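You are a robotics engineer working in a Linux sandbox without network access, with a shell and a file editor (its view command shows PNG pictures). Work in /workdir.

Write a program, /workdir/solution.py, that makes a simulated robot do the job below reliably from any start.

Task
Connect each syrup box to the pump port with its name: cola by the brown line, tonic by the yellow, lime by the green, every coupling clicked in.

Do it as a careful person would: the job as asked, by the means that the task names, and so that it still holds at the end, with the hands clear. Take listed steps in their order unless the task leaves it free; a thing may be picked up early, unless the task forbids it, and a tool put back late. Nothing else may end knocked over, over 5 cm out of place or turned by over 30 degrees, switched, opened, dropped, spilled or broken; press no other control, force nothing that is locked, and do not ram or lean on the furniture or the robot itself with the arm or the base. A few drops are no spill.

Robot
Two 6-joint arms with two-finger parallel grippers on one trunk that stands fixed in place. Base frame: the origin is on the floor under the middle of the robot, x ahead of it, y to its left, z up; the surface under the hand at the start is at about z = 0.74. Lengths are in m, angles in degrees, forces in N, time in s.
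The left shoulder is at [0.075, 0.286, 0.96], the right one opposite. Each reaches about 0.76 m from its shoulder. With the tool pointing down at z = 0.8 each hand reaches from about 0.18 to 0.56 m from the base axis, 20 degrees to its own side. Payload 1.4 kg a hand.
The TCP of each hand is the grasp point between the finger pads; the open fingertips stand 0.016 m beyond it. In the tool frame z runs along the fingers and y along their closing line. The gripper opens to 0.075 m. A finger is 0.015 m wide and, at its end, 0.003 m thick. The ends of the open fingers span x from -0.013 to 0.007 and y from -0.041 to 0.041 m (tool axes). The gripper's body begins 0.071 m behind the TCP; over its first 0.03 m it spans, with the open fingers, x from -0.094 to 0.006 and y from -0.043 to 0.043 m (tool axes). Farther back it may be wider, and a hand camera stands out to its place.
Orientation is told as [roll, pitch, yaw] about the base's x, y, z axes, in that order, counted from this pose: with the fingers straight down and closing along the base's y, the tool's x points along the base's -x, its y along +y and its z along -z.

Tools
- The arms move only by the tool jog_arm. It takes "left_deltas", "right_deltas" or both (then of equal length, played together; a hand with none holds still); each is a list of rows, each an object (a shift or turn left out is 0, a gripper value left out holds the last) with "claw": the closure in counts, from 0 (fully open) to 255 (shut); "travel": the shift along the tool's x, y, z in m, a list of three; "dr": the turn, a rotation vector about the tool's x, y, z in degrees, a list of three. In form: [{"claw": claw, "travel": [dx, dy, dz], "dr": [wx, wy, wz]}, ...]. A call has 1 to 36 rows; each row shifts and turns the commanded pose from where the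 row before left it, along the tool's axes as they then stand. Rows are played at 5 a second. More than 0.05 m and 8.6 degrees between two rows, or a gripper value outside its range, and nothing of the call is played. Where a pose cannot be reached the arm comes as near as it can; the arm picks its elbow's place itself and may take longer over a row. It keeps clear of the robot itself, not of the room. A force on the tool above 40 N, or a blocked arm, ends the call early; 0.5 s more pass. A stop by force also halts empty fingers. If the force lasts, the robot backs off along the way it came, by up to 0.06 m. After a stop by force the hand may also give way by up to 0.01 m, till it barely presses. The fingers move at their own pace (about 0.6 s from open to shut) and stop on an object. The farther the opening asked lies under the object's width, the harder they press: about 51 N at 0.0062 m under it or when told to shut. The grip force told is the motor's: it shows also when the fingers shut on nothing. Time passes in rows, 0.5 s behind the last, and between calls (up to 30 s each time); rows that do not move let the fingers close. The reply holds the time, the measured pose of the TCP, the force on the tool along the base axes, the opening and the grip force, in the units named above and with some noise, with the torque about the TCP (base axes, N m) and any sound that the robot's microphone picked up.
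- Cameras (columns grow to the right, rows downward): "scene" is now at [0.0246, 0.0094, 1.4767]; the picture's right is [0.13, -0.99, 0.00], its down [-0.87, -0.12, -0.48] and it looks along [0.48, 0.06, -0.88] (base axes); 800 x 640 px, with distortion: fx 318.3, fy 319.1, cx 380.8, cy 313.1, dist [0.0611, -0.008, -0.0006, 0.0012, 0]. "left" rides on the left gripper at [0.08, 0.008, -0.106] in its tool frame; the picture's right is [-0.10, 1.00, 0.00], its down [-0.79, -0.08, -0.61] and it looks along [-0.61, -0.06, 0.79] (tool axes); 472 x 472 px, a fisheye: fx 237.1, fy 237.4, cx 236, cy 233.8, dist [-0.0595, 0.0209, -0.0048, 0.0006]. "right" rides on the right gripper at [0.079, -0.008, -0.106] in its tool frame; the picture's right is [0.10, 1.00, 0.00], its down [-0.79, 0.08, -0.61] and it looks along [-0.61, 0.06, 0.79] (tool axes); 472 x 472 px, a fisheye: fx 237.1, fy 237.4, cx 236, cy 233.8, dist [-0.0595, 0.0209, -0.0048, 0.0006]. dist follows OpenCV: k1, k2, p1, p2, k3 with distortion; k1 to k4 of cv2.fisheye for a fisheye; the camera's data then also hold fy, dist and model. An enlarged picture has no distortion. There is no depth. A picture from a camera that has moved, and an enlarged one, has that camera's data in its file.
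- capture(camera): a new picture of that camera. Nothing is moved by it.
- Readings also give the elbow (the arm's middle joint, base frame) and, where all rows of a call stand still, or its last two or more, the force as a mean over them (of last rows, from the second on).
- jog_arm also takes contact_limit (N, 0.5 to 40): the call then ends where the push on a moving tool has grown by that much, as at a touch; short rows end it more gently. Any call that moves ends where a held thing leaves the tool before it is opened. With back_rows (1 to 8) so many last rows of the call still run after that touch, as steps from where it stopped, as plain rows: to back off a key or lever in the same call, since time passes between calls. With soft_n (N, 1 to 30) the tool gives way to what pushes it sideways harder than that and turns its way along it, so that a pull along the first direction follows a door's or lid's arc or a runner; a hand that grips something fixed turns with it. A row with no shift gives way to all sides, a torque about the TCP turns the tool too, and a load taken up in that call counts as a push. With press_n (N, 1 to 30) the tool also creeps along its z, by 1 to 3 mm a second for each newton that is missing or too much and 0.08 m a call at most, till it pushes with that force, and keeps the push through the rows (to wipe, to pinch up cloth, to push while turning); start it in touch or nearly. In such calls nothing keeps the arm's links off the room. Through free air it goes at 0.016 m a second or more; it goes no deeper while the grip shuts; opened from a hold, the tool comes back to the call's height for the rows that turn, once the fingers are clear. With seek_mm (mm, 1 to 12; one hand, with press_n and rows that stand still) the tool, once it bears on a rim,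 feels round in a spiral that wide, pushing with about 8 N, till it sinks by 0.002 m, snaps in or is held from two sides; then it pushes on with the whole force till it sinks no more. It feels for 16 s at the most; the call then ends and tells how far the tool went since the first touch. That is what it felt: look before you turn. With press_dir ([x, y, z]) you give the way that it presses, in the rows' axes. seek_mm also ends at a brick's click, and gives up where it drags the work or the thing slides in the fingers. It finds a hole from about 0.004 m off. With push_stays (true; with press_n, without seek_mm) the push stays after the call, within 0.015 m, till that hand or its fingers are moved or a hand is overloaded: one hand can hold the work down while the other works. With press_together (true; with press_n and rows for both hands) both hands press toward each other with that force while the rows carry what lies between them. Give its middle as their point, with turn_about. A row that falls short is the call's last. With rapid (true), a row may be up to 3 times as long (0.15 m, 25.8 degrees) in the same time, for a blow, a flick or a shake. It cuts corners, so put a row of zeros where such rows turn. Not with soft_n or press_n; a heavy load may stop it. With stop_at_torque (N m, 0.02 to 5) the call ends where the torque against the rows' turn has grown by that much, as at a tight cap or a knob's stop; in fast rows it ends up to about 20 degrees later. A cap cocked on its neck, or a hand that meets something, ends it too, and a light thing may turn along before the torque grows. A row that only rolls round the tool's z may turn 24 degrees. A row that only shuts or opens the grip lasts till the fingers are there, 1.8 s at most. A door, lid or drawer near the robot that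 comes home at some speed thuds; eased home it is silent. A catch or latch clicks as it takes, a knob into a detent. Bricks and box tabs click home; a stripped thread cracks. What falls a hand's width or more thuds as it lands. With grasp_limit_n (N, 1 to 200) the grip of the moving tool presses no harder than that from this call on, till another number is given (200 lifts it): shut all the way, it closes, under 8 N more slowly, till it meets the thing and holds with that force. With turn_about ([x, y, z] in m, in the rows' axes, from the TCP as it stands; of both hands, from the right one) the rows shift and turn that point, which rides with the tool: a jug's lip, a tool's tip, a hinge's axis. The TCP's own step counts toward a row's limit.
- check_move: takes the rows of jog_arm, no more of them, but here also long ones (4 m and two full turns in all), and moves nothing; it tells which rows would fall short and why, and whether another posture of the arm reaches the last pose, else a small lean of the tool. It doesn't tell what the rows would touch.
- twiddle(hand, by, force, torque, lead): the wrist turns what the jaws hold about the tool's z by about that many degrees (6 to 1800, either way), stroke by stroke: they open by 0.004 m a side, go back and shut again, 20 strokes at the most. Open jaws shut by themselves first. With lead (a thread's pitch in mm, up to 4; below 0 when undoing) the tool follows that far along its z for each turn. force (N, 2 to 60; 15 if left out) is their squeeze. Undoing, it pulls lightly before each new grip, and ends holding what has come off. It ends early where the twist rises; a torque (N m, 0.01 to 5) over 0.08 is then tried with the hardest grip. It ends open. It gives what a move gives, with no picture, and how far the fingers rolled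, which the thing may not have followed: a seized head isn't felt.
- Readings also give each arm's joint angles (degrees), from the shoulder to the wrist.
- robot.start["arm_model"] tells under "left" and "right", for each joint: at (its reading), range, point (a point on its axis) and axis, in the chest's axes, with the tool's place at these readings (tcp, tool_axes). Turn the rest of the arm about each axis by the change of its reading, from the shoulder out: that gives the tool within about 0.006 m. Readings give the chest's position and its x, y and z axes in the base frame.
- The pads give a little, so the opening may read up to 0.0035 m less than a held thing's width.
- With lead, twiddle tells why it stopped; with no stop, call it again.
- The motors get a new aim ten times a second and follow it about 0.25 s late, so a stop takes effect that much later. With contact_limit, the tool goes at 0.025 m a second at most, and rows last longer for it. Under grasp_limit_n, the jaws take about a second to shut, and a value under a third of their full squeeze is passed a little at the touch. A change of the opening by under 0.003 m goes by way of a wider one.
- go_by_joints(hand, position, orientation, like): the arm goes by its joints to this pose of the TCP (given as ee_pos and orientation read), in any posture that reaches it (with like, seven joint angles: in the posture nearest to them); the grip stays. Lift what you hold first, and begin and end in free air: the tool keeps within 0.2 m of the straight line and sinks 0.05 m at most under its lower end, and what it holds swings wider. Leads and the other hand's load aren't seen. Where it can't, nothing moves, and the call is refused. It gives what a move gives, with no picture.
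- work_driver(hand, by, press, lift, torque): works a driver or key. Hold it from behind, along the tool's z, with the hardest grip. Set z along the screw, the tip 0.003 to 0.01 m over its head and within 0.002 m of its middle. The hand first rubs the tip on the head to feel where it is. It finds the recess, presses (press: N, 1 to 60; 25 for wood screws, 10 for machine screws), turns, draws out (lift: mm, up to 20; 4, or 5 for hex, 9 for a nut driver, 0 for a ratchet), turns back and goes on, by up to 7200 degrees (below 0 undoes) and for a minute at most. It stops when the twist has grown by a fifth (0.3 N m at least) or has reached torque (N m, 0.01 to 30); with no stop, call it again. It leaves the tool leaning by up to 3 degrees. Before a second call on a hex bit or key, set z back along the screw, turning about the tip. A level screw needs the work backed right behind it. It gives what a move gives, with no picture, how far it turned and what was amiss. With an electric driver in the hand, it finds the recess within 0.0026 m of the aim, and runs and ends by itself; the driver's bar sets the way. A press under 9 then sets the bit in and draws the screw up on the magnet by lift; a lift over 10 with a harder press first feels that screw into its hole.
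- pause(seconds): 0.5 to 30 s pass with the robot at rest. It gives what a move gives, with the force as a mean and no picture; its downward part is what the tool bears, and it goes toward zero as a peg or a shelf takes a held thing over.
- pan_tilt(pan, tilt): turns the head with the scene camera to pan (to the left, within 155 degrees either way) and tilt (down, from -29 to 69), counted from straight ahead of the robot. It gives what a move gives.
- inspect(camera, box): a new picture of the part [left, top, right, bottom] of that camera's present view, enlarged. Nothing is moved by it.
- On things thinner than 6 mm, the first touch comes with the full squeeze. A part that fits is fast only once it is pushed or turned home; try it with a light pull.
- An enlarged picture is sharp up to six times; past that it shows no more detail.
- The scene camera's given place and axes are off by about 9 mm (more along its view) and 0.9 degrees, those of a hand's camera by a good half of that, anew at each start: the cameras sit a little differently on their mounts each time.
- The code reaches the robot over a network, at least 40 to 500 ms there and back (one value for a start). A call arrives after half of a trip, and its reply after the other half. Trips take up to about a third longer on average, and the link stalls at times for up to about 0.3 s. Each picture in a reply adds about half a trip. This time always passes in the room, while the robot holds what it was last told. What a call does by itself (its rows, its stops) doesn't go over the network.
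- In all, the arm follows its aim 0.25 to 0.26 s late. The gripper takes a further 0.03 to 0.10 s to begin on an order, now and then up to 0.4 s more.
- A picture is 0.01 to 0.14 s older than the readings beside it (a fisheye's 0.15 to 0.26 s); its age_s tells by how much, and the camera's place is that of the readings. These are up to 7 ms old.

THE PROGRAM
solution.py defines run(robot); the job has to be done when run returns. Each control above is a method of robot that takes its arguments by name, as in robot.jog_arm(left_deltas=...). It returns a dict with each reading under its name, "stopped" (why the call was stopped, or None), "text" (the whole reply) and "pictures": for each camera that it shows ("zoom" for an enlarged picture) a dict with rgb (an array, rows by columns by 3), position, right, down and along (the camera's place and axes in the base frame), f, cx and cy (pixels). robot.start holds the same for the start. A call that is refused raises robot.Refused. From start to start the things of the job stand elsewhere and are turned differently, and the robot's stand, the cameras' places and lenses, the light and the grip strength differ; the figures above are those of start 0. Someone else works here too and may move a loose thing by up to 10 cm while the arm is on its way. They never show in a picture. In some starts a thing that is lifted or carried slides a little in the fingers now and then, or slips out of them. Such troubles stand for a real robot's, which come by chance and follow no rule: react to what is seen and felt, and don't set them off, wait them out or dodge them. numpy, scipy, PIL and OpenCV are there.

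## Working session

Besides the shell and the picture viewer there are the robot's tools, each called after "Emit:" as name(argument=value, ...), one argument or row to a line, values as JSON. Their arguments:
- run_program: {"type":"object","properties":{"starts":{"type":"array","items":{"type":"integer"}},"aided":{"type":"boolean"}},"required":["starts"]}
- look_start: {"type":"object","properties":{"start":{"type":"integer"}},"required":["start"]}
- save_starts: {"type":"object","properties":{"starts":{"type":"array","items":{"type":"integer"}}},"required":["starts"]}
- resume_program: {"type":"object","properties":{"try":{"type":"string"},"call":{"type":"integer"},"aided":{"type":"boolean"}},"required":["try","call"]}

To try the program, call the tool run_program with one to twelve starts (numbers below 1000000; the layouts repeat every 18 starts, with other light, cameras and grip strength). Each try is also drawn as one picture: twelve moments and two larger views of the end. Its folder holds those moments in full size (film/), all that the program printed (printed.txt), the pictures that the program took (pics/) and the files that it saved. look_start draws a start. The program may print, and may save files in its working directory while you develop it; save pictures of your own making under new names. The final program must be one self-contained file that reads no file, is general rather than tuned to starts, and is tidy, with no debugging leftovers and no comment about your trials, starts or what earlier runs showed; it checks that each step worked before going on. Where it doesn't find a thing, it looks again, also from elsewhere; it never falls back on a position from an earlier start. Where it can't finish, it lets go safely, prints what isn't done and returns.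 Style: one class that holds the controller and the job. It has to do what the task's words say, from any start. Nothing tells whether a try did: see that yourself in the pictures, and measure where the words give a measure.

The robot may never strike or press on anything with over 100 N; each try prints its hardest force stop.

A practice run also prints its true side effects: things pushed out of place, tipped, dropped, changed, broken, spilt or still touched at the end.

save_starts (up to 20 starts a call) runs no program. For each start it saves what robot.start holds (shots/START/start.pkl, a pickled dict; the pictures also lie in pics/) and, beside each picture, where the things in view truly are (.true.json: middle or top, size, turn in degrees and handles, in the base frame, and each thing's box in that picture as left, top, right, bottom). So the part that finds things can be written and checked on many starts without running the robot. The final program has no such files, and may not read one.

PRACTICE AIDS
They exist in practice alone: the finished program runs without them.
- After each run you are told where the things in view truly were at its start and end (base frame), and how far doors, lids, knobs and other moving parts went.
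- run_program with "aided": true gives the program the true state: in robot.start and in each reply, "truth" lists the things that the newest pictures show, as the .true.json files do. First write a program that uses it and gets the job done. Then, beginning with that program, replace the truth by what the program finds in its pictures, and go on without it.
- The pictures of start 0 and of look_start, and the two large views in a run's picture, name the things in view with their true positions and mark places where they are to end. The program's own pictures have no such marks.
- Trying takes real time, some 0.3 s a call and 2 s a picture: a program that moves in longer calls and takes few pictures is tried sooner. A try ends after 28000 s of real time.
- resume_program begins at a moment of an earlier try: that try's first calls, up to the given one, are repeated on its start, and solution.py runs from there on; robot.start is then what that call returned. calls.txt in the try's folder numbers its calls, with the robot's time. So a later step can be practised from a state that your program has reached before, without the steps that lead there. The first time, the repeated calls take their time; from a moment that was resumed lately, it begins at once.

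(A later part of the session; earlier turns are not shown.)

```bash
cd /workdir && sed -n 268,316p src/d_job.py; cat src/c_scene.py; cat src/e_dev.py
```

```text
        if found < 0.35:
            raise Setback("the coupling was not where it had been seen")
        return seen

    def pick(self, colour, coupling, grip):
        """Takes a coupling from the table, looking at it again and again on the way down."""
        self.failed_grips.append(coupling @ grip.tool)
        if self.arm.mount_error is None:
            self.calibrate()
        self.arm.lags = np.radians(FRICTION_LAGS)
        above = pose([-0.02 * (grip.room < 0.03), 0, 0.1]) @ coupling @ grip.tool
        self.reach(above, [tool_pose(self.READY[self.arm.hand]), pose([0, 0, 0.045]) @ above], grip.width, step=0.04)
        seen = self.locate(colour, coupling, [0.04])
        self.arm.shift = np.clip((seen - coupling)[:3, 3], -0.02, 0.02)
        for height in (0.055, 0.022, 0, 0, 0):
            self.reach(pose([0, 0, height]) @ seen @ grip.tool)
            seen = self.locate(colour, seen, [0.008, 0.022] if height else [0.008])
            miss = apply(inverse(seen) @ self.tool(), FINGER_CORNER) - apply(grip.tool, FINGER_CORNER)
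            if (np.abs(miss) < [0.0025, 0.004, 0.0018]).all() or not height and miss[2] > 0.013:
                break
        if (np.abs(miss) > [0.005, 0.01, 0.0055]).any():
            raise Setback("the fingers did not get round the coupling")
        self.lying, self.held, self.port = seen, grip.held @ pose(-miss * [1, 0, 1]), None
        self.play([], 0, rest=6)
        self.check_grip(HOSE_READINGS if grip.by_hose else BODY_READINGS)
        self.failed_grips.pop()

    def check_grip(self, widths=BODY_READINGS):
        if not widths[0] < self.width() < widths[1]:
            raise Setback("the fingers did not hold the coupling squarely")

    def lift(self):
        """The poses that raise the held coupling, first drawing it out from under whatever is over it."""
        coupling = self.tool() @ self.held
        over = apply(pose(-self.arm.shift) @ coupling, list(itertools.product((0, 0.016, NOSE_TIP), (-0.009, 0.009), (0.02, 0.04))))
        ways = np.outer((0, 0.015, 0.025, 0.035), -coupling[:3, 0] * [1, 1, 0] - [0.5, 0, 0])
        back = next((way for way in ways if clearance(over + way, self.solids()) > 0.008), ways[-1])
        rise = self.CARRY_HEIGHT - coupling[2, 3]
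        return [pose(back + [0, 0, height]) @ self.arm.aim for height in (min(rise, 0.008), rise)]

    def lay(self, coupling):
        """Puts the held coupling down at a pose."""
        tool = coupling @ inverse(self.held)
        via = self.lift() + [pose([0, 0, self.CARRY_HEIGHT - coupling[2, 3]]) @ tool]
        self.reach(pose([0, 0, 0.005]) @ tool, via, step=0.025, in_free_air=False)
        self.let_go()

    def let_go(self):
        self.held = None


# ---------------------------------------------------------------- the table, seen from above

def top_view(picture, frame, image, half_size, pitch):
    """The image as it would look from above in the plane z = 0 of a frame, x up, with the x and y of each pixel."""
    plane = inverse(camera_pose(picture)) @ frame @ pose(rotation=turn(pitch=90))
    view, y, x = face_view(picture, plane, image, half_size[::-1], pitch)
    return view, x, y


def lettering(name, width, height):
    """The name in bold capitals, filling so many pixels."""
    canvas = np.zeros((90, 400), np.uint8)
    cv2.putText(canvas, name, (10, 75), cv2.FONT_HERSHEY_SIMPLEX, 2.6, 255, 13, cv2.LINE_AA)
    left, top, columns, rows = cv2.boundingRect(canvas)
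    letters = cv2.resize(canvas[top:top + rows, left:left + columns], (width, height), interpolation=cv2.INTER_AREA)
    return cv2.GaussianBlur(np.pad(np.float32(letters), 2), (0, 0), 1.0)


def read_label(picture, hole, kind):
    """For each name, how well it fits the label over a hole, and the yaw at which it fits best."""
    pitch, body = 0.001, BODIES[kind]
    grey = np.float32(picture["rgb"]).mean(axis=2)
    words = {name: [lettering(name, width, height) for width, height in body.letters] for name in LINES}
    fits = {name: (0.0, 0.0) for name in LINES}
    for yaw in range(-24, 25, 3):
        label = pose(hole, turn(yaw=yaw)) @ pose([body.label, 0, body.top])
        view = cv2.GaussianBlur(top_view(picture, label, grey, (0.015, body.half_width - 0.003), pitch)[0], (0, 0), 1.0)
        for name in LINES:
            fit = max(np.abs(cv2.matchTemplate(view, word, cv2.TM_CCOEFF_NORMED)).max() for word in words[name])
            fits[name] = max(fits[name], (fit, yaw))
    return fits


def find_ports(picture):
    """The free ports in a picture from above, as (fit, kind, name, pose)."""
    to_camera, plane = inverse(camera_pose(picture)), pose([0.52, 0.05, TABLE + HOLE_HEIGHT])
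    scores, y, z = hole_scores(picture, to_camera @ plane, (0.55, 0.2))
    index = peaks(scores, 15, 0.45)
    pixels = project(picture, apply(to_camera @ plane, np.c_[0 * y[index], y[index], z[index]]))
    ports = []
    for hole in on_level(picture, pixels, plane[2, 3]):
        fits = [(fit, kind, name, yaw) for kind in BODIES for name, (fit, yaw) in read_label(picture, hole, kind).items()]
        fit, kind, name, yaw = max(fits)
        ports.append((fit, kind, name, pose(hole, turn(yaw=yaw))))
    return ports


def line_images(picture, solids):
    """For each colour, where the picture shows it outside the solids."""
    to_camera = inverse(camera_pose(picture))
    table = covered(picture, apply(to_camera, list(itertools.product((0.28, 0.46), (-0.24, 0.28), [TABLE]))))
    hidden = np.any([covered(picture, apply(to_camera @ frame, list(itertools.product(*zip(low, high)))))
                     for frame, low, high in solids], axis=0)
    return {colour: np.clip(2.5 * tint - 0.4, 0, 1) * ~hidden for colour, tint in tints(picture["rgb"], 0.7, table).items()}


def values_at(picture, image, points):
    """The image's values where the picture shows points of the base frame."""
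    return sample(image, [project(picture, apply(inverse(camera_pose(picture)), points))])[0]


def find_couplings(picture, image):
    """The couplings that lie on the table in the image of one colour, as (score, pose), the likeliest first."""
    pitch, middle = 0.0015, pose([0.42, 0.06, TABLE + BODY_WIDTH / 2])
    tint, x, y = top_view(picture, middle, image, (0.3, 0.62), pitch)
    tint = cv2.morphologyEx(tint, cv2.MORPH_CLOSE, np.ones((5, 5)))
    solid = cv2.blur(tint, (9, 9))
    solid[:32], solid[-32:], solid[:, :32], solid[:, -32:] = 0, 0, 0, 0
    rows, columns = np.nonzero((solid > 0.55) & (cv2.blur(tint, (31, 31)) < 0.6))
    if not len(rows):
        return []
    widened, yaws = cv2.dilate(tint, np.ones((3, 3))), np.arange(0, 360, 6)

    def share(image, yaw, along, across):
        points = np.array(list(itertools.product(along, across))) / 1000 @ turn(yaw=yaw)[:2, :2].T
        down, right = np.rint(-points.T / pitch).astype(int)
        return image[rows[:, None] + down, columns[:, None] + right].mean(axis=1)

    def score(yaw):
        body, beside = share(tint, yaw, range(-14, 15, 4), (-7, -3, 0, 3, 7)), share(tint, yaw, range(-28, 25, 4), (-14, 14))
        nose, ferrule = share(tint, yaw, range(21, 42, 4), (-3, 0, 3)), share(tint, yaw, (-23, -20), (-4, 0, 4))
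        hose = share(widened, yaw, range(-42, -29, 3), (-2, 2))
        return (body * (1 - beside)) ** 2 * (1 - 0.7 * nose) * (1 - 0.4 * ferrule) * (0.5 + 0.5 * hose)

    scores, best, turned = np.array([score(yaw) for yaw in yaws]), np.zeros_like(tint), np.zeros_like(tint)
    best[rows, columns], turned[rows, columns] = scores.max(axis=0), yaws[scores.argmax(axis=0)]
    best += 0.01 * cv2.GaussianBlur(tint, (0, 0), 6)
    return sorted(((best[at], pose(apply(middle, [x[at], y[at], 0]), turn(yaw=turned[at])))
                   for at in zip(*peaks(best, 21, 0.1))), key=lambda found: -found[0])


def lined_up(ports):
    """The poses of a row of ports, turned alike so that they face across the row."""
    places = np.array([port[:3, 3] for port in ports])
    yaw = -np.degrees(np.arctan(np.polyfit(places[:, 1], places[:, 0], 1)[0]))
    return [pose(place, turn(yaw=yaw)) for place in places]


# ---------------------------------------------------------------- room for the hand

def port_solids(kind, port, plugged):
    """The body behind a port, its block and any coupling in it, each as (frame, lowest corner, highest corner)."""
    body, block = BODIES[kind], BLOCK_WIDTH / 2
    side = body.half_width + 0.004
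    solids = [(port, (BLOCK_DEPTH, -side, -HOLE_HEIGHT), (BLOCK_DEPTH + BODY_DEPTH, side, body.top)),
              (port, (0, -block, -block), (BLOCK_DEPTH, block, block))]
    return solids + plugged * [(port, (-0.045, -0.012, -0.01), (0, 0.012, 0.01))]


def hand_points(width):
    """Points on the outside of the gripper and its camera, in the tool's frame."""
    fractions = np.linspace(0, 1, 6)[:, None, None, None]
    back, front, outer = np.transpose([finger_sections(width, side) for side in (1, -1)], (2, 1, 0, 3))
    cuts = np.concatenate([back, front, outer, front + outer - back, outer + (front - back) / 2], axis=1)
    fingers = (cuts[:-1] * fractions + cuts[1:] * (1 - fractions)).reshape(-1, 3)
    body = itertools.product(np.linspace(-0.094, 0.006, 6), (-0.043, 0, 0.043), (-0.071, -0.1))
    camera = itertools.product((0.065, 0.098), (-0.022, 0.022), (-0.09, -0.122))
    return np.vstack([fingers, list(body), list(camera)])


def clearance(points, solids, slack=0.0):
    local = [(apply(inverse(frame), points), low, high) for frame, low, high in solids]
    return min((np.maximum(low - inside, inside - high).max(axis=1) - slack).min() for inside, low, high in local)


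def room_for_hand(tool, width, solids):
    """How far the hand stays from the solids, allowing for a lean that its readings do not show."""
    points = hand_points(width)
    return clearance(apply(tool, points), solids, 0.002 + 0.06 * np.linalg.norm(points - FINGER_CORNER, axis=1))


def make_grip(tilt=30, roll=0, skew=0, play=0.008, height=-0.004, behind=0.0):
    """A way to take a lying coupling: the tool's pose in its frame, the opening, and how it lies in the shut hand.

    The hand leans back by tilt and sideways by roll and stands askew by skew; the closing fingers set the
    coupling straight. play is the room between it and each open finger, height that of the fingertips over its
    axis; above the axis they pass over a line that lies alongside. With behind, they take its hose so far back.
    """
    across, thickness = np.radians((skew + 90) % 180 - 90), HOSE_WIDTH if behind else BODY_WIDTH
    width = thickness / np.cos(across) + 0.02 * abs(np.tan(across)) + 2 * play
    dip = (width / 2 + 0.002) * np.sin(np.radians(abs(roll)))
    square = tool_pose([-0.009 - (30 - max(tilt, 15)) * 0.00015, 0, max(height, dip - 0.0075)], tilt) @ pose(-FINGER_CORNER)
    beside = [(x, side * y, 0) for x in (-0.006, 0, 0.006) for side in (1, -1) for y in np.linspace(thickness + 0.006, width + 0.012, 5) / 2]
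    return SimpleNamespace(tool=pose([-behind, 0, 0], turn(roll, 0, skew)) @ square, width=width, by_hose=behind > 0,
                           held=inverse(pose([-behind, 0, 0], turn(yaw=skew - np.degrees(across))) @ square),
                           swept=apply(pose([-behind, 0, 0], turn(yaw=skew)), beside), shyness=10 if height > 0 else 50,
                           cost=(30 - tilt) / 8 + abs(roll) / 5 + abs(np.degrees(across)) / 8 - 100 * play + 100 * behind + 5 * (height > 0),
                           plugs=tilt >= 15 and abs(skew) < 90 and not behind)


def seated(port, grip):
    """The tool's pose when the coupling that it holds is home in a port."""
    return port @ pose([-BODY_LENGTH / 2, 0, 0]) @ inverse(grip.held)


def all_grips():
    rolls, skews = (0, 8, -8, 15, -15), [skew + flip for skew in range(-24, 25, 8) for flip in (0, 180)]
    styles = itertools.chain(itertools.product((30, 22, 15, 0), rolls, skews, (0.008, 0.004)),
                             itertools.product((30, 15), [0], skews, (0.008, 0.004), [0.0015]),
                             itertools.product((30, 15), rolls, (0, 16, -16), [0.009], [-0.0065], (0.035, 0.055)))
    return [make_grip(*style) for style in styles]


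# ---- development logging
import pickle, time, traceback
np.set_printoptions(precision=3, suppress=True, linewidth=200)
LOG = open('log.txt', 'w'); REC = []; CUR = [None]
def log(*a): print(*a, file=LOG, flush=True)
def mm(v): return (np.asarray(v) * [1e3, 1e3, 1e3, 57.3, 57.3, 57.3][:len(v)]).round(1)
def ang(f): return Rotation.from_matrix(f[:3, :3]).as_euler('xyz', degrees=True).round(1)
def packed(a):
    if isinstance(a, dict) and 'rgb' in a: return {**a, 'rgb': cv2.imencode('.png', a['rgb'])[1], 'packed': True}
    return a
def wrap_vision(name, show, keep=lambda a: a):
    f = globals()[name]
    def g(*a):
        t0 = time.process_time(); r = f(*a); m = CUR[0]
        REC.append(dict(fn=name, args=[packed(x) for x in keep(a)], out=r, t=m.reply['t'], key=getattr(m, 'key', None), tool=m.tool(), width=m.width(), held=m.held, hand=m.arm.hand))
        log(f'  #{len(REC)-1} {name}', show(a, r), '%.1fs' % (time.process_time() - t0)); return r
    globals()[name] = g
wrap_vision('find_fingers', lambda a, r: (mm(offset(a[1], r[0])), np.round(r[1:], 2)))
wrap_vision('find_lying_coupling', lambda a, r: (a[3], mm(offset(a[2], r[0])), np.round(r[1:], 2)))
wrap_vision('find_held_coupling', lambda a, r: (a[3], mm(offset(a[2], r[0])), np.round(r[1:], 2)))
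wrap_vision('find_hole', lambda a, r: (a[3], mm(offset(a[1], r[0])[:3]), np.round(r[1:], 2)))
wrap_vision('find_station', lambda a, r: (mm(offset(a[4], r[0])), np.round(r[1:], 2)))
wrap_vision('find_ports', lambda a, r: [(k[0] + n[0], round(float(f), 2), p[:2, 3].round(3).tolist()) for f, k, n, p in r if f > .55])
wrap_vision('find_couplings', lambda a, r: [(round(float(s), 2), p[:2, 3].round(3).tolist(), int(heading(p))) for s, p in r[:3]], lambda a: a[:1])
class Dev(LineFitter):
    def play(self, poses, width=None, step=0.04, rest=1):
        try: return super().play(poses, width, step, rest)
        finally:
            extra = [l for l in self.reply['text'].split('\n') if not l.startswith(('left_', 'right_', 't:', 'chest', 'head', 'stops so')) and 'joints allow' not in l]
            if extra: log('   !', self.reply['t'], extra)
            if width == 0: log('  grip', self.width(), self.reply[self.arm.hand + '_finger_force'])
    def reach(self, goal, *a, **k):
        q0 = self.joints(self.tool()); super().reach(goal, *a, **k); q = self.joints(self.tool())
        log('    reach err', mm((self.tool() - goal)[:3, 3]), 'miss', np.degrees(self.joints(goal) - q).round(1), 'lag', np.degrees(self.arm.lags.mean(0) - np.radians(FRICTION_LAGS).mean(0)).round(1), 't', self.reply['t'])
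    def bear(self, forces, *a):
        try: super().bear(forces, *a)
        finally:
            c = inverse(self.port) @ self.tool() @ self.held
            log('    bear', round(float(max(forces, key=abs))), 'tip', mm(apply(c, [NOSE_TIP, 0, 0])), ang(c), 'F', np.round(self.reply[self.arm.hand + '_wrist_force']))
    def see_hole(self, key, known):
        r = super().see_hole(key, known); log('    corner', mm(apply(inverse(self.held), FINGER_CORNER)), 'nose', mm(self.nose()), r); return r
    def choose_grip(self, coupling, port):
        t0 = time.process_time(); arm, g = super().choose_grip(coupling, port)
        log('  grip choice', arm.hand, 'rpy', ang(g.tool @ pose(rotation=FINGERS_DOWN)), 'w %.3f' % g.width, 'at', mm(apply(g.tool, FINGER_CORNER)), g.plugs, 'room %.0f' % (1e3 * g.room), 'clutter %.2f' % self.clutter(apply(coupling, g.swept), port[1]), 'margin %.0f' % self.margin(arm, coupling @ g.tool), '%.1fs' % (time.process_time() - t0)); return arm, g
    def attempt(self, key):
        if getattr(self, 'most', 99) <= getattr(self, 'count', 0): raise SystemExit
        self.key = key; log('==', key, 't', self.reply['t']); self.count = getattr(self, 'count', 0) + 1
        if self.count > 18: raise RuntimeError('too many attempts')
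        try: super().attempt(key)
        except Setback as e: log('  SETBACK', e, 't', self.reply['t']); raise
        finally:
            if self.snapped: log('  SNAP')
    def fault(self, key, where):
        if (key, where) in self.faults:
            self.faults.remove((key, where)); log('  INJECT', where); self.play([], 0.035, rest=3); self.play([], 0, rest=5)
    faults = []
    def make_fast(self, key):
        if (key, 'in') in self.faults:
            self.faults.remove((key, 'in')); log('  INJECT'); self.let_go(); raise Setback('injected')
        return super().make_fast(key)
    def find_port(self, key): super().find_port(key); self.fault(key, 'high')
    def line_up(self, key): super().line_up(key); self.fault(key, 'near')
    def lay(self, c): log('  lay', c[:3, 3], heading(c)); super().lay(c)
def run(robot):
    m = CUR[0] = globals().get('resumed', Dev)(robot)
    try: m.run()
    except SystemExit: pass
    except Exception: log(traceback.format_exc()); print(traceback.format_exc()[-600:])
    finally: pickle.dump(REC, open('rec.pkl', 'wb')); print('attempts', getattr(m, 'count', 0), 'plugged', len(m.plugged), 't', m.reply['t'])
```

```bash
cd /workdir && ls -d */ | head -50; cat tools/ov.py; cat tools/sh.py; cat tools/lib.py | head -60; cat tools/summ.py
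```

```text
pics/
runs/
shots/
src/
src_013/
src_021/
src_025/
src_026/
start0/
tools/
v/
# ov.py run[:i,j] ... : overview pictures seen from above
exec(open('/workdir/tools/lib.py').read())
ims=[]
for a in sys.argv[2:]:
    r,_,sel=a.partition(':'); R=[(i,x) for i,x in enumerate(recs(r)) if x['fn']=='find_couplings']
    if sel: R=[R[k] for k in eval('['+sel+']')]
    ims+=[label(topdown(x['args'][0]),f"{r} #{i} {x['key'][0]} {x['key'][1]}") for i,x in R]
grid(ims,int(sys.argv[1]))
# sh.py cols size run:i,j ... : recorded pictures with the fitted model
exec(open('/workdir/tools/lib.py').read())
ims=[]
for a in sys.argv[3:]:
    r,_,sel=a.partition(':'); R=recs(r)
    for i in eval('['+sel+']'):
        x=R[i]; pic=x['args'][0]; o=x['out']; fn=x['fn']
        if fn=='find_station': im=draw(pic,o[0],station_edges(*x['args'][1:4])[0]); im[x['args'][5]==0]//=2
        elif fn=='find_hole': im=draw(pic,o[0],hole_edges()[0]); im[[a for a in x['args'] if getattr(a,'dtype',0)==np.uint8][0]==0]//=2
        elif fn.endswith('_coupling'): im=draw(pic,o[0],coupling_edges(inverse(o[0])[:3,3])[0])
        elif fn=='find_fingers': im=draw(pic,o[0],finger_edges(x['args'][2])[0])
        else: im=pic['rgb'][:,:,::-1].copy()
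        ims.append(label(im,f'{r} #{i}'))
grid(ims,int(sys.argv[1]),H=int(sys.argv[2]))
import pickle,glob,sys,time
def load_src(ns):
    for f in sorted(glob.glob('/workdir/src/[a-d]_*.py')): exec(compile(open(f).read(),f,'exec'),ns)
load_src(globals())
np.set_printoptions(precision=4,suppress=True,linewidth=200)
def draw(pic,frame,pts,im=None,col=(255,0,255),S=1):
    if im is None: im=cv2.resize(pic['rgb'][:,:,::-1],None,fx=S,fy=S,interpolation=cv2.INTER_CUBIC)
    for p in project(pic,apply(frame,pts)): cv2.circle(im,tuple(int(v) for v in np.rint(((p+.5)*S-.5)*16)),12,col,-1,cv2.LINE_AA,4)
    return im
def grid(ims,cols,out='/workdir/v/a.png',H=None):
    if H: ims=[cv2.resize(i,(i.shape[1]*H//i.shape[0],H),interpolation=cv2.INTER_AREA) for i in ims]
    h=max(i.shape[0] for i in ims);w=max(i.shape[1] for i in ims)
    ims=[np.pad(i,((0,h-i.shape[0]),(0,w-i.shape[1]),(0,0))) for i in ims]
    while len(ims)%cols: ims.append(ims[0]*0)
    cv2.imwrite(out,np.vstack([np.hstack(ims[r:r+cols]) for r in range(0,len(ims),cols)]))
def label(im,t): cv2.putText(im,t,(3,16),0,.55,(255,255,0),1,cv2.LINE_AA); return im
def ang(f): return Rotation.from_matrix(f[:3,:3]).as_euler('xyz',degrees=True).round(1)
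def rec(r): return pickle.load(open(glob.glob(f'/workdir/runs/{r}/rec.pkl')[0],'rb'))
def unpack(a):
    return {**a,'rgb':cv2.imdecode(a['rgb'],1)} if isinstance(a,dict) and a.get('packed') else a
def recs(r):
    R=pickle.load(open(glob.glob(f'/workdir/runs/{r}/rec.pkl')[0],'rb'))
    for x in R: x['args']=[unpack(a) for a in x['args']]
    return R
def topdown(pic,pitch=.002):
    v=top_view(pic,pose([.38,.04,.745]),pic['rgb'][:,:,::-1].copy(),(.26,.46),pitch)[0]
    for x in (.2,.3,.4,.5): cv2.line(v,(0,int((.64-x)/pitch)),(8,int((.64-x)/pitch)),(255,0,255))
    return v
import sys,re,glob
for r in sys.argv[1:]:
  for d in sorted(glob.glob(f'/workdir/runs/{r}'),key=lambda d:int(d.split('start')[-1].split('_')[0])):
    out=[];cur=None
    for n,l in enumerate(open(d+'/log.txt'),1):
        if l.startswith('order'): out.append(l.split()[1])
        if l.startswith('=='):
            m=re.match(r"== \('(\w)\w*', '(\w)",l); out.append(f'| {m[1]}{m[2]}@{n}')
        if 'grip choice' in l: out.append(l.split()[2][0].upper()+('' if 'True' in l else '(lay)'))
        if 'SETBACK' in l:
            s=l.split('SETBACK')[1]
            for k,v in (('out of reach','REACH'),('get round','ROUND'),('40 N','F40'),('blocked','BLOCK'),('coupling was not where','LOC'),('port was not','PORT'),('before the hole','HOLE'),('slid back','SLID'),('in the fingers','HELD'),('not to be seen','UNSEEN'),('squarely','SQUARE'),('click','NOCLICK'),('stuck','STUCK'),('left the','DROP')):
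                if k in s: out.append(v);break
            else: out.append(s.strip()[:40])
        if 'SNAP' in l: out.append('ok')
        if 'Traceback' in l: out.append('EXC')
    print(d.split('/')[-1],' '.join(out))
```

```bash
cd /workdir && python3 tools/summ.py '028_*'; ls runs | tail -8; grep -n "find_couplings\|grip choice\|SETBACK\|^==\|lay \|INJECT\|  grip " runs/028_start227/log.txt | sed -n 30,140p | cut -c1-220
```

```text
028_start218 | pC@3 R SQUARE | pC@32 R ok | pL@73 R SQUARE | pL@93 R ok | bL@132 L(lay) | bL@149 L SQUARE | bL@177 L ok | bT@218 L SQUARE | bT@239 L ok | pT@276 R SQUARE | pT@306 R ok | bC@350 L SQUARE | bC@370 L injected t 664.4 | bC@402 L ok
028_start225 | pC@3 L SQUARE | pC@42 L ok | pL@86 R SQUARE | pL@112 L ok | bL@149 L(lay) | bL@169 L SQUARE | bL@209 L(lay) | bL@230 L F40 | bL@243 L ok | bT@293 L SQUARE | bT@314 L ok | pT@353 R SQUARE | pT@386 L ok | bC@428 L SQUARE | bC@449 L injected t 722.9 | bC@481 L ok
028_start227 | pC@3 R SQUARE | pC@32 R ok | pL@69 R SQUARE | pL@90 R ok | bL@127 L(lay) | bL@148 L SQUARE | bL@176 L ROUND | bL@194 L ok | bT@238 L SQUARE | bT@253 L F40 | bT@271 L SQUARE | bT@290 L SQUARE | bT@309 L SQUARE | bT@328 L SQUARE | bT@347 L SQUARE | pT@366 R SQUARE | pT@394 R ok | bC@431 L SQUARE | bC@452 L injected t 857.4 | bC@488 L ok | bT@516 L(lay) | bT@536 L SQUARE | bT@561 L LOC | bT@572 L LOC | bT@585 L(lay) LOC | bT@601 L LOC | bT@612 L LOC
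026_start232
026_start233
026_start237
027_start216
027_start232
028_start218
028_start225
028_start227
152:  grip choice left rpy [  0. -30.   0.] w 0.034 at [-9.  0. -4.] True room 23 clutter 0.00 margin 54 2.0s
161:  grip 0.0162 55.8
172:  INJECT near
173:  grip 0.0 38.1
175:  SETBACK the fingers did not hold the coupling squarely t 296.3
176:== ('box', 'LIME') t 303.7
179:  #75 find_couplings [(0.88, [0.49, 0.097], 6), (0.19, [0.307, -0.026], 132), (0.18, [0.319, 0.041], -138)] 0.2s
180:  grip choice left rpy [  0. -30.   0.] w 0.034 at [-9.  0. -4.] True room 29 clutter 0.00 margin 67 2.0s
193:  SETBACK the fingers did not get round the coupling t 328.1
194:== ('box', 'LIME') t 333.8
197:  #84 find_couplings [(0.88, [0.487, 0.104], 6), (0.19, [0.307, -0.025], 132), (0.16, [0.336, -0.056], 119)] 0.1s
198:  grip choice left rpy [  0. -30. -16.] w 0.040 at [-8.7  2.5 -4. ] True room 29 clutter 0.00 margin 70 1.5s
211:  grip 0.0164 56.4
238:== ('box', 'TONIC') t 392.6
241:  #102 find_couplings [(0.99, [0.342, -0.262], -72), (0.99, [0.369, 0.247], 66), (0.45, [0.658, 0.458], 12)] 0.6s
242:  grip choice left rpy [ -0. -30. -24.] w 0.045 at [-8.2  3.7 -4. ] True room 112 clutter 0.05 margin 38 2.7s
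251:  grip 0.0253 56.3
252:  SETBACK the fingers did not hold the coupling squarely t 421.7
253:== ('box', 'TONIC') t 429.3
256:  #109 find_couplings [(1.01, [0.34, -0.257], -72), (0.98, [0.364, 0.247], 53), (0.45, [0.658, 0.458], 12)] 0.6s
257:  grip choice left rpy [  0. -30.  16.] w 0.040 at [-8.7 -2.5 -4. ] True room 115 clutter 0.07 margin 28 2.9s
269:  grip 0.0078 56.0
270:  SETBACK stopped in row 1 (left hand): the force on the tool passed its limit at 40 N (the readings are from after the stop); the commanded pose is now the measured one t 455.6
271:== ('box', 'TONIC') t 464.1
274:  #117 find_couplings [(1.0, [0.334, -0.241], -78), (0.97, [0.364, 0.278], 72), (0.44, [0.658, 0.458], 12)] 0.7s
275:  grip choice left rpy [  0. -30.   0.] w 0.034 at [-9.   0.   1.5] True room 119 clutter 0.43 margin 32 3.2s
288:  grip 0.0002 39.9
289:  SETBACK the fingers did not hold the coupling squarely t 493.8
290:== ('box', 'TONIC') t 501.8
293:  #126 find_couplings [(0.99, [0.33, -0.233], -78), (0.98, [0.373, 0.283], 66), (0.45, [0.658, 0.458], 12)] 0.7s
294:  grip choice left rpy [ -0. -30. -24.] w 0.045 at [-8.2  3.7  1.5] True room 107 clutter 0.29 margin 36 3.1s
307:  grip 0.0334 56.4
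308:  SETBACK the fingers did not hold the coupling squarely t 535.3
309:== ('box', 'TONIC') t 543.0
312:  #135 find_couplings [(1.01, [0.327, -0.223], -84), (0.99, [0.357, 0.293], 66), (0.44, [0.658, 0.458], 12)] 0.7s
313:  grip choice left rpy [  0. -15.   0.] w 0.034 at [-11.2   0.    1.5] True room 113 clutter 0.44 margin 45 2.4s
326:  grip 0.0337 56.1
327:  SETBACK the fingers did not hold the coupling squarely t 574.5
328:== ('box', 'TONIC') t 582.9
331:  #144 find_couplings [(1.01, [0.327, -0.223], -84), (1.0, [0.348, 0.298], 72), (0.45, [0.658, 0.458], 12)] 0.6s
332:  grip choice left rpy [ -0. -30. -24.] w 0.045 at [-8.2  3.7  1.5] True room 132 clutter 0.34 margin 31 3.3s
345:  grip 0.0334 56.0
346:  SETBACK the fingers did not hold the coupling squarely t 616.6
347:== ('box', 'TONIC') t 624.4
350:  #153 find_couplings [(1.0, [0.324, -0.205], -84), (0.99, [0.331, 0.311], 72), (0.44, [0.658, 0.458], 12)] 0.7s
351:  grip choice left rpy [  0. -30.   0.] w 0.034 at [-9.   0.   1.5] True room 152 clutter 0.43 margin 36 3.9s
364:  grip 0.0 41.8
365:  SETBACK the fingers did not hold the coupling squarely t 654.9
366:== ('pump', 'TONIC') t 660.5
369:  #162 find_couplings [(1.0, [0.325, -0.208], -78), (0.93, [0.283, 0.319], 96), (0.45, [0.658, 0.458], 12)] 0.7s
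370:  grip choice right rpy [  0. -30.   0.] w 0.034 at [-9.  0. -4.] True room 98 clutter 0.00 margin 7 4.3s
379:  grip 0.0163 56.5
390:  INJECT near
391:  grip 0.0 39.7
393:  SETBACK the fingers did not hold the coupling squarely t 703.9
394:== ('pump', 'TONIC') t 710.8
397:  #174 find_couplings [(1.01, [0.277, 0.172], 89), (0.98, [0.478, -0.29], -41), (0.45, [0.658, 0.458], 12)] 0.6s
398:  grip choice right rpy [  0. -30.   0.] w 0.034 at [-9.  0. -4.] True room 8 clutter 0.00 margin 62 3.2s
407:  grip 0.0164 55.9
431:== ('box', 'COLA') t 768.1
434:  #188 find_couplings [(0.99, [0.298, 0.283], 89), (0.18, [0.316, 0.041], 138)] 0.2s
435:  grip choice left rpy [  0. -30.   0.] w 0.034 at [-9.  0. -4.] True room 162 clutter 0.00 margin 8 3.8s
444:  grip 0.0164 55.2
447:  INJECT high
449:  grip 0.0 39.1
451:  SETBACK the fingers did not hold the coupling squarely t 805.3
452:== ('box', 'COLA') t 812.5
455:  #196 find_couplings [(0.94, [0.51, 0.232], 42), (0.19, [0.36, 0.095], -138), (0.16, [0.474, 0.203], -149)] 0.2s
456:  grip choice left rpy [  0. -30.   0.] w 0.034 at [-9.  0. -4.] True room 4 clutter 0.00 margin 63 2.1s
469:  grip 0.0161 55.7
486:  INJECT
487:  SETBACK injected t 857.4
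488:== ('box', 'COLA') t 862.0
497:  grip choice left rpy [  0. -30.   0.] w 0.034 at [-9.  0. -4.] True room 10 clutter 0.00 margin 70 3.3s
506:  grip 0.0162 55.7
516:== ('box', 'TONIC') t 914.3
519:  #226 find_couplings [(1.01, [0.261, 0.122], 102), (0.45, [0.66, 0.458], 12), (0.38, [0.664, 0.373], 0)] 0.6s
520:  grip choice left rpy [  0. -30. 180.] w 0.034 at [ 9. -0. -4.] False room 181 clutter 0.00 margin 22 18.9s
533:  grip 0.0166 56.1
534:  lay [0.338 0.14  0.746] 45.34568252167011
536:== ('box', 'TONIC') t 977.3
539:  #235 find_couplings [(1.01, [0.355, 0.125], 78), (0.45, [0.658, 0.46], 6), (0.37, [0.664, 0.373], 0)] 0.7s
540:  grip choice left rpy [  0. -15.   0.] w 0.034 at [-11.2   0.   -4. ] True room 80 clutter 0.00 margin 7 4.3s
553:  grip 0.0165 55.9
556:  INJECT high
558:  grip 0.0 43.0
560:  SETBACK the fingers did not hold the coupling squarely t 1017.9
561:== ('box', 'TONIC') t 1024.9
564:  #245 find_couplings [(0.77, [0.504, 0.115], 59), (0.45, [0.657, 0.46], 12), (0.37, [0.664, 0.373], 0)] 0.6s
565:  grip choice left rpy [  0. -30.   0.] w 0.034 at [-9.  0. -4.] True room 5 clutter 0.00 margin 29 2.9s
571:  SETBACK the coupling was not where it had been seen t 1040.8
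572:== ('box', 'TONIC') t 1049.0
575:  #251 find_couplings [(0.77, [0.504, 0.115], 59), (0.46, [0.658, 0.46], 6), (0.38, [0.664, 0.373], 0)] 0.6s
576:  grip choice left rpy [  0. -22. -16.] w 0.040 at [-9.8  2.8 -4. ] True room 7 clutter 0.00 margin 44 3.5s
582:  SETBACK the coupling was not where it had been seen t 1066.0
585:== ('box', 'TONIC') t 1073.7
588:  #259 find_couplings [(0.76, [0.504, 0.115], 59), (0.45, [0.658, 0.46], 6), (0.37, [0.664, 0.373], 0)] 0.6s
589:  grip choice left rpy [ -9.2 -29.7   4.6] w 0.026 at [-64.   -0.8  -5.4] False room 7 clutter 0.00 margin 21 3.5s
600:  SETBACK the coupling was not where it had been seen t 1102.1
601:== ('box', 'TONIC') t 1109.0
604:  #268 find_couplings [(0.86, [0.486, 0.137], 66), (0.46, [0.658, 0.46], 6), (0.37, [0.664, 0.373], 0)] 0.6s
605:  grip choice left rpy [  0. -30.  -8.] w 0.037 at [-8.9  1.3 -4. ] True room 16 clutter 0.00 margin 33 3.9s
611:  SETBACK the coupling was not where it had been seen t 1126.3
612:== ('box', 'TONIC') t 1134.4
615:  #274 find_couplings [(0.85, [0.486, 0.137], 66), (0.45, [0.658, 0.46], 6), (0.37, [0.664, 0.373], 0)] 0.6s
616:  grip choice left rpy [  0. -15.   0.] w 0.034 at [-11.2   0.   -4. ] True room 10 clutter 0.00 margin 30 3.9s
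627:  SETBACK the coupling was not where it had been seen t 1160.0
```

```bash
cd /workdir && python3 tools/ov.py 3 028_start227:5,6,7,8,10,12,-5,-4,-2 && cp v/a.png v/b.png; sed -n 238,290p runs/028_start227/log.txt | cut -c1-230; sed -n 561,630p runs/028_start227/log.txt | cut -c1-230
```

```text
== ('box', 'TONIC') t 392.6
  #100 find_ports [('bT', 0.92, [0.547, 0.139]), ('bC', 0.94, [0.546, 0.243])] 1.2s
  #101 find_ports [('pT', 0.91, [0.526, -0.263])] 1.1s
  #102 find_couplings [(0.99, [0.342, -0.262], -72), (0.99, [0.369, 0.247], 66), (0.45, [0.658, 0.458], 12)] 0.6s
  grip choice left rpy [ -0. -30. -24.] w 0.045 at [-8.2  3.7 -4. ] True room 112 clutter 0.05 margin 38 2.7s
    reach err [-4.3  0.  -3. ] miss [ 0.1 -0.  -0.5 -0.1  0.7  0.6] lag [ 0.  -0.  -0.3 -0.1  0.   0. ] t 403.4
  #103 find_lying_coupling (0.04, array([17.6,  6.5, -0.7, -0.8, -3.5, -3.7]), array([0.65, 0.9 ], dtype=float32)) 3.5s
    reach err [ 1.2  0.1 -0.1] miss [ 0.2 -0.2  0.3 -0.1  0.2  0.2] lag [ 0.1 -0.1 -0.1 -0.1  0.1  0.1] t 409.1
  #104 find_lying_coupling (0.008, array([-1. ,  2.7, -0.7,  0.4, -0.5,  0.7]), array([0.63, 0.9 ])) 0.8s
    reach err [ 0.9 -0.1  0.9] miss [ 0.2  0.2  0.1 -0.1  0.3  0.1] lag [ 0.2 -0.1 -0.  -0.1  0.3  0.2] t 411.6
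  #105 find_lying_coupling (0.008, array([-4.3, -0.2,  0.7,  0.1,  0.3,  0. ]), array([0.66, 0.89])) 0.8s
    reach err [-0.   0.5  0.2] miss [-0.  -0.   0.1 -0.1 -0.2 -0. ] lag [ 0.2 -0.1 -0.  -0.2  0.3  0.1] t 414.0
  #106 find_lying_coupling (0.008, array([-1.3,  2.5,  0.4, -0. ,  0.2,  0.7]), array([0.55, 0.79])) 0.8s
  grip 0.0253 56.3
  SETBACK the fingers did not hold the coupling squarely t 421.7
== ('box', 'TONIC') t 429.3
  #107 find_ports [('bT', 0.92, [0.547, 0.139]), ('bC', 0.94, [0.546, 0.243])] 1.1s
  #108 find_ports [('pT', 0.91, [0.526, -0.263])] 1.1s
  #109 find_couplings [(1.01, [0.34, -0.257], -72), (0.98, [0.364, 0.247], 53), (0.45, [0.658, 0.458], 12)] 0.6s
  grip choice left rpy [  0. -30.  16.] w 0.040 at [-8.7 -2.5 -4. ] True room 115 clutter 0.07 margin 28 2.9s
    reach err [-2.3 -0.2 -2.8] miss [ 0.3 -0.5  0.  -0.2  0.9  0.5] lag [ 0.  -0.2  0.  -0.1  0.1  0. ] t 441.0
  #110 find_lying_coupling (0.04, array([14.4, 11.9, -2.6, -0.1, -3.9, -1.9]), array([0.66, 0.9 ], dtype=float32)) 3.3s
    reach err [ 1.1 -0.3  2. ] miss [ 0.1  0.1  0.4 -0.6  0.1 -0.1] lag [ 0.  -0.2  0.3 -0.4  0.2 -0.1] t 446.4
  #111 find_lying_coupling (0.008, array([-1.3,  2.3,  0.7,  0.5,  0.1,  0.6]), array([0.67, 0.86])) 0.8s
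    reach err [-1.2  0.3 -0.3] miss [ 0.   0.3 -0.5  0.5  0.1  0.5] lag [ 0.  -0.  -0.  -0.2  0.2  0.2] t 448.9
  #112 find_lying_coupling (0.008, array([-2.9, -0.8,  0.2, -0. ,  0.3,  0.2]), array([0.54, 0.89])) 0.8s
    reach err [-0.5  0.8  0.1] miss [ 0.   0.  -0.1 -0.1 -0.2 -0.3] lag [ 0.1 -0.  -0.  -0.2  0.2  0. ] t 451.3
  #113 find_lying_coupling (0.008, array([-2.5,  3.4,  0.9,  0. ,  0.3,  2.6]), array([0.48, 0.82])) 0.8s
    reach err [1.5 0.7 1. ] miss [-0.   0.1  0.1  0.1 -0.4  0.2] lag [ 0.1 -0.  -0.  -0.1 -0.1  0.1] t 453.5
  #114 find_lying_coupling (0.008, array([-0.3,  0.6,  0.3,  0.2, -0. , -0. ]), array([0.53, 0.8 ])) 0.8s
   ! 455.6 ['stopped in row 1 (left hand): the force on the tool passed its limit at 40 N (the readings are from after the stop); the commanded pose is now the measured one']
  grip 0.0078 56.0
  SETBACK stopped in row 1 (left hand): the force on the tool passed its limit at 40 N (the readings are from after the stop); the commanded pose is now the measured one t 455.6
== ('box', 'TONIC') t 464.1
  #115 find_ports [('bT', 0.92, [0.547, 0.139]), ('bC', 0.94, [0.546, 0.243])] 1.1s
  #116 find_ports [('pT', 0.91, [0.526, -0.263])] 1.1s
  #117 find_couplings [(1.0, [0.334, -0.241], -78), (0.97, [0.364, 0.278], 72), (0.44, [0.658, 0.458], 12)] 0.7s
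  grip choice left rpy [  0. -30.   0.] w 0.034 at [-9.   0.   1.5] True room 119 clutter 0.43 margin 32 3.2s
    reach err [-3.  -1.7 -0.6] miss [-0.1  0.  -0.1 -0.4  0.7  0.6] lag [ 0.   0.  -0.  -0.2  0.   0. ] t 476.1
  #118 find_lying_coupling (0.04, array([21.9,  7.6, -2.1, -1. , -0.9, -1.9]), array([0.57, 0.96], dtype=float32)) 2.9s
    reach err [-0.3  0.1 -0.4] miss [ 0.1  0.1 -0.2  0.2  0.2 -0.2] lag [ 0.1  0.1 -0.1 -0.1  0.1 -0.1] t 481.3
  #119 find_lying_coupling (0.008, array([-2.4,  3.1, -0.2,  0.8, -0.5,  0.2]), array([0.62, 0.91])) 0.8s
    reach err [ 0.3 -0.3 -0.6] miss [ 0.  -0.  -0.2  0.4  0.1 -0. ] lag [ 0.1  0.1 -0.2  0.1  0.2 -0.1] t 483.8
  #120 find_lying_coupling (0.008, array([-3.9, -0.5,  0.6, -0. ,  0.3, -0.3]), array([0.55, 0.88])) 0.8s
    reach err [11.  -3.4  6.3] miss [-0.3  0.8  0.6  0.9 -0.2 -0.3] lag [-0.1  0.5  0.1  0.5  0.2 -0.1] t 486.2
  #121 find_lying_coupling (0.008, array([-0.7, -6.3,  0.8, -0.5, -3.8, -3.7]), array([0.47, 0.66])) 0.8s
    reach err [ 7.  -1.   5.1] miss [-0.1  0.5  0.8 -0.2 -0.5 -0.3] lag [-0.2  0.7  0.5  0.5 -0.1 -0.3] t 488.3
  #122 find_lying_coupling (0.008, array([ 0.9, -1.3, -0.6,  1.2,  1.8, -7.2]), array([0.42, 0.81])) 0.8s
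    reach err [8.6 0.4 5.9] miss [-0.1  0.8  0.2  0.9 -1.  -0.4] lag [-0.2  1.2  0.6  0.9 -0.6 -0.5] t 490.7
  #123 find_lying_coupling (0.008, array([ 4.1, -0.8,  1. ,  3.7,  0.3, -0.5]), array([0.49, 0.85])) 0.8s
  grip 0.0002 39.9
  SETBACK the fingers did not hold the coupling squarely t 493.8
== ('box', 'TONIC') t 501.8
== ('box', 'TONIC') t 1024.9
  #243 find_ports [('bT', 0.92, [0.547, 0.139])] 0.8s
  #244 find_ports [] 0.8s
  #245 find_couplings [(0.77, [0.504, 0.115], 59), (0.45, [0.657, 0.46], 12), (0.37, [0.664, 0.373], 0)] 0.6s
  grip choice left rpy [  0. -30.   0.] w 0.034 at [-9.  0. -4.] True room 5 clutter 0.00 margin 29 2.9s
    reach err [-0.5  0.2 -2.1] miss [ 0.3 -0.1 -0.1  0.2  0.8  0.7] lag [ 0.   0.  -0.1  0.1  0.1  0. ] t 1035.5
  #246 find_lying_coupling (0.04, array([ 18.2,   8.3, -11.1,  -0.1,   0. , -14.9]), array([0.48, 0.54], dtype=float32)) 3.2s
    reach err [-1.3  2.8 -3.9] miss [ 0.2 -0.5  0.1 -0.3 -0.2 -0.2] lag [ 0.1 -0.3 -0.  -0.1 -0.  -0.1] t 1040.8
  #247 find_lying_coupling (0.008, array([-0.2, -1. ,  3.2,  1.6,  0.1,  5.9]), array([0.36, 0.3 ])) 0.8s
  #248 find_lying_coupling (0.022, array([-1. , -0. ,  3.3,  0.6, -0.9,  8.9]), array([0.39, 0.31])) 1.6s
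  SETBACK the coupling was not where it had been seen t 1040.8
== ('box', 'TONIC') t 1049.0
  #249 find_ports [('bT', 0.92, [0.547, 0.139])] 0.9s
  #250 find_ports [] 0.9s
  #251 find_couplings [(0.77, [0.504, 0.115], 59), (0.46, [0.658, 0.46], 6), (0.38, [0.664, 0.373], 0)] 0.6s
  grip choice left rpy [  0. -22. -16.] w 0.040 at [-9.8  2.8 -4. ] True room 7 clutter 0.00 margin 44 3.5s
    reach err [-0.5  0.9 -1.4] miss [ 0.4 -0.1 -0.1  0.1  0.8  0.7] lag [ 0.   0.  -0.   0.   0.1  0. ] t 1060.1
  #252 find_lying_coupling (0.04, array([ 25.4,   0.7, -22.9,  -1.4,   0. ,  -7. ]), array([0.47, 0.55], dtype=float32)) 3.3s
    reach err [1.2 1.6 2.9] miss [ 0.2  0.1  0.5 -0.7  0.  -0.1] lag [ 0.1  0.1  0.2 -0.3  0.1 -0. ] t 1066.0
  #253 find_lying_coupling (0.008, array([-4.7,  4. ,  4.9,  2.1, -0.6,  3.8]), array([0.38, 0.31])) 0.7s
  #254 find_lying_coupling (0.022, array([-11.3,   4.7,  12.1,  -1.2,   0.9,  -0.4]), array([0.42, 0.3 ])) 1.6s
  SETBACK the coupling was not where it had been seen t 1066.0
  #255 find_ports [('bT', 0.92, [0.547, 0.139])] 0.8s
  #256 find_ports [] 0.8s
== ('box', 'TONIC') t 1073.7
  #257 find_ports [('bT', 0.91, [0.547, 0.139])] 0.9s
  #258 find_ports [] 0.9s
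  #259 find_couplings [(0.76, [0.504, 0.115], 59), (0.45, [0.658, 0.46], 6), (0.37, [0.664, 0.373], 0)] 0.6s
  grip choice left rpy [ -9.2 -29.7   4.6] w 0.026 at [-64.   -0.8  -5.4] False room 7 clutter 0.00 margin 21 3.5s
    reach err [-0.8  0.2  0.7] miss [ 0.3  0.2 -0.1 -0.1  0.8  0.4] lag [ 0.   0.1 -0.  -0.   0.1  0. ] t 1087.7
  #260 find_lying_coupling (0.04, array([ 26.4,   4.7, -11.1,   0.6,   2.1, -14.9]), array([0.46, 0.56], dtype=float32)) 3.0s
    reach err [-0.3  2.  -1.8] miss [ 0.1 -0.3  0.2 -0.4 -0.2 -0.3] lag [ 0.1 -0.1  0.1 -0.3 -0.  -0.2] t 1092.8
  #261 find_lying_coupling (0.008, array([-2.4, -4.2,  3.1,  4.7,  4.3, 10.4]), array([0.42, 0.38])) 0.8s
  #262 find_lying_coupling (0.022, array([ 4.3, -4.4,  1.4,  1.2,  0.4, 13.2]), array([0.44, 0.4 ], dtype=float32)) 1.5s
    reach err [-0.2 -0.5  1.3] miss [ 0.   0.5 -0.5  0.5  0.2  0.4] lag [ 0.1  0.2 -0.2  0.   0.1  0.1] t 1097.3
  #263 find_lying_coupling (0.008, array([-10.9,   2.7,   4.6,   0.6,   5. ,   3. ]), array([0.24, 0.25])) 0.7s
  #264 find_lying_coupling (0.022, array([ 53.5,   9. , -17.3,   1.2,   4.2,   5. ]), array([0.32, 0.37], dtype=float32)) 1.4s
    reach err [-11.9 -20.3  19.3] miss [-1.6  2.3  0.7 -3.7  3.5  0.8] lag [-0.7  0.9  0.2 -0.7  0.8  0.5] t 1102.1
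  #265 find_lying_coupling (0.008, array([ 8.2,  3.4,  2. , -6.2,  5.1,  0.4]), array([0.1 , 0.21])) 0.8s
  SETBACK the coupling was not where it had been seen t 1102.1
== ('box', 'TONIC') t 1109.0
  #266 find_ports [('bT', 0.92, [0.547, 0.139])] 0.8s
  #267 find_ports [] 0.9s
  #268 find_couplings [(0.86, [0.486, 0.137], 66), (0.46, [0.658, 0.46], 6), (0.37, [0.664, 0.373], 0)] 0.6s
  grip choice left rpy [  0. -30.  -8.] w 0.037 at [-8.9  1.3 -4. ] True room 16 clutter 0.00 margin 33 3.9s
    reach err [-1.8 -0.6 -0.5] miss [ 0.2 -0.   0.2 -0.3  1.   0.8] lag [ 0.   0.   0.1 -0.2  0.2  0.1] t 1120.8
  #269 find_lying_coupling (0.04, array([ 33.4,   2.7, -22.6,  -1.5,  -6.4, -16.6]), array([0.46, 0.54], dtype=float32)) 2.9s
    reach err [-0.   0.6  1. ] miss [ 0.1  0.2 -0.  -0.2 -0.  -0.4] lag [ 0.   0.1  0.1 -0.3  0.1 -0.2] t 1126.3
  #270 find_lying_coupling (0.008, array([ 0.9, -2.4,  7.7, -0. , -0.8,  7.3]), array([0.31, 0.31])) 0.7s
  #271 find_lying_coupling (0.022, array([-14.3,  -1.7,  19.2,   0.3,   1.5,  17.8]), array([0.41, 0.32])) 1.6s
  SETBACK the coupling was not where it had been seen t 1126.3
== ('box', 'TONIC') t 1134.4
  #272 find_ports [('bT', 0.92, [0.547, 0.139])] 0.8s
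  #273 find_ports [] 0.9s
  #274 find_couplings [(0.85, [0.486, 0.137], 66), (0.45, [0.658, 0.46], 6), (0.37, [0.664, 0.373], 0)] 0.6s
  grip choice left rpy [  0. -15.   0.] w 0.034 at [-11.2   0.   -4. ] True room 10 clutter 0.00 margin 30 3.9s
    reach err [ 0.1  1.7 -1.3] miss [ 0.4 -0.3  0.2 -0.1  0.6  0.7] lag [ 0.   0.   0.1 -0.1  0.   0. ] t 1146.0
  #275 find_lying_coupling (0.04, array([ 24.5,   6.9, -21.8,  -0.7,  -4.9, -11.2]), array([0.5 , 0.59], dtype=float32)) 2.9s
    reach err [ 0.7 -0.   1.8] miss [ 0.1  0.1  0.3 -0.4  0.2 -0.3] lag [ 0.1  0.   0.3 -0.3  0.1 -0.1] t 1151.5
  #276 find_lying_coupling (0.008, array([ 1.5,  1.4,  3. , -0.1, -0.7,  0.9]), array([0.43, 0.28])) 0.8s
  #277 find_lying_coupling (0.022, array([-4.9,  2.4,  9.8, -0.6,  0.3,  4.4]), array([0.42, 0.38])) 1.4s
    reach err [ 0.5 -0.7  1.1] miss [-0.   0.1  0.1 -0.1  0.1  0.2] lag [ 0.1  0.1  0.3 -0.3  0.1 -0.1] t 1155.6
  #278 find_lying_coupling (0.008, array([-5.9, -0.2,  3.2,  0.2,  1.9,  4.4]), array([0.36, 0.29])) 0.7s
  #279 find_lying_coupling (0.022, array([ 19.9,  -1.5, -16.3,  -0.3,  -6.6,  -1.2]), array([0.33, 0.43])) 1.4s
    reach err [ -8.2 -11.8  24.2] miss [-0.6  3.1  1.1 -5.2  3.1  0.5] lag [-0.1  0.8  0.9 -1.1  0.8  0.2] t 1160.0
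  #280 find_lying_coupling (0.008, array([14.4,  0.7, -4.5, -1.2, -0.7,  6. ]), array([0.28, 0.32])) 0.7s
  SETBACK the coupling was not where it had been seen t 1160.0
  #281 find_ports [('bT', 0.92, [0.547, 0.139])] 0.7s
  #282 find_ports [] 0.8s
```

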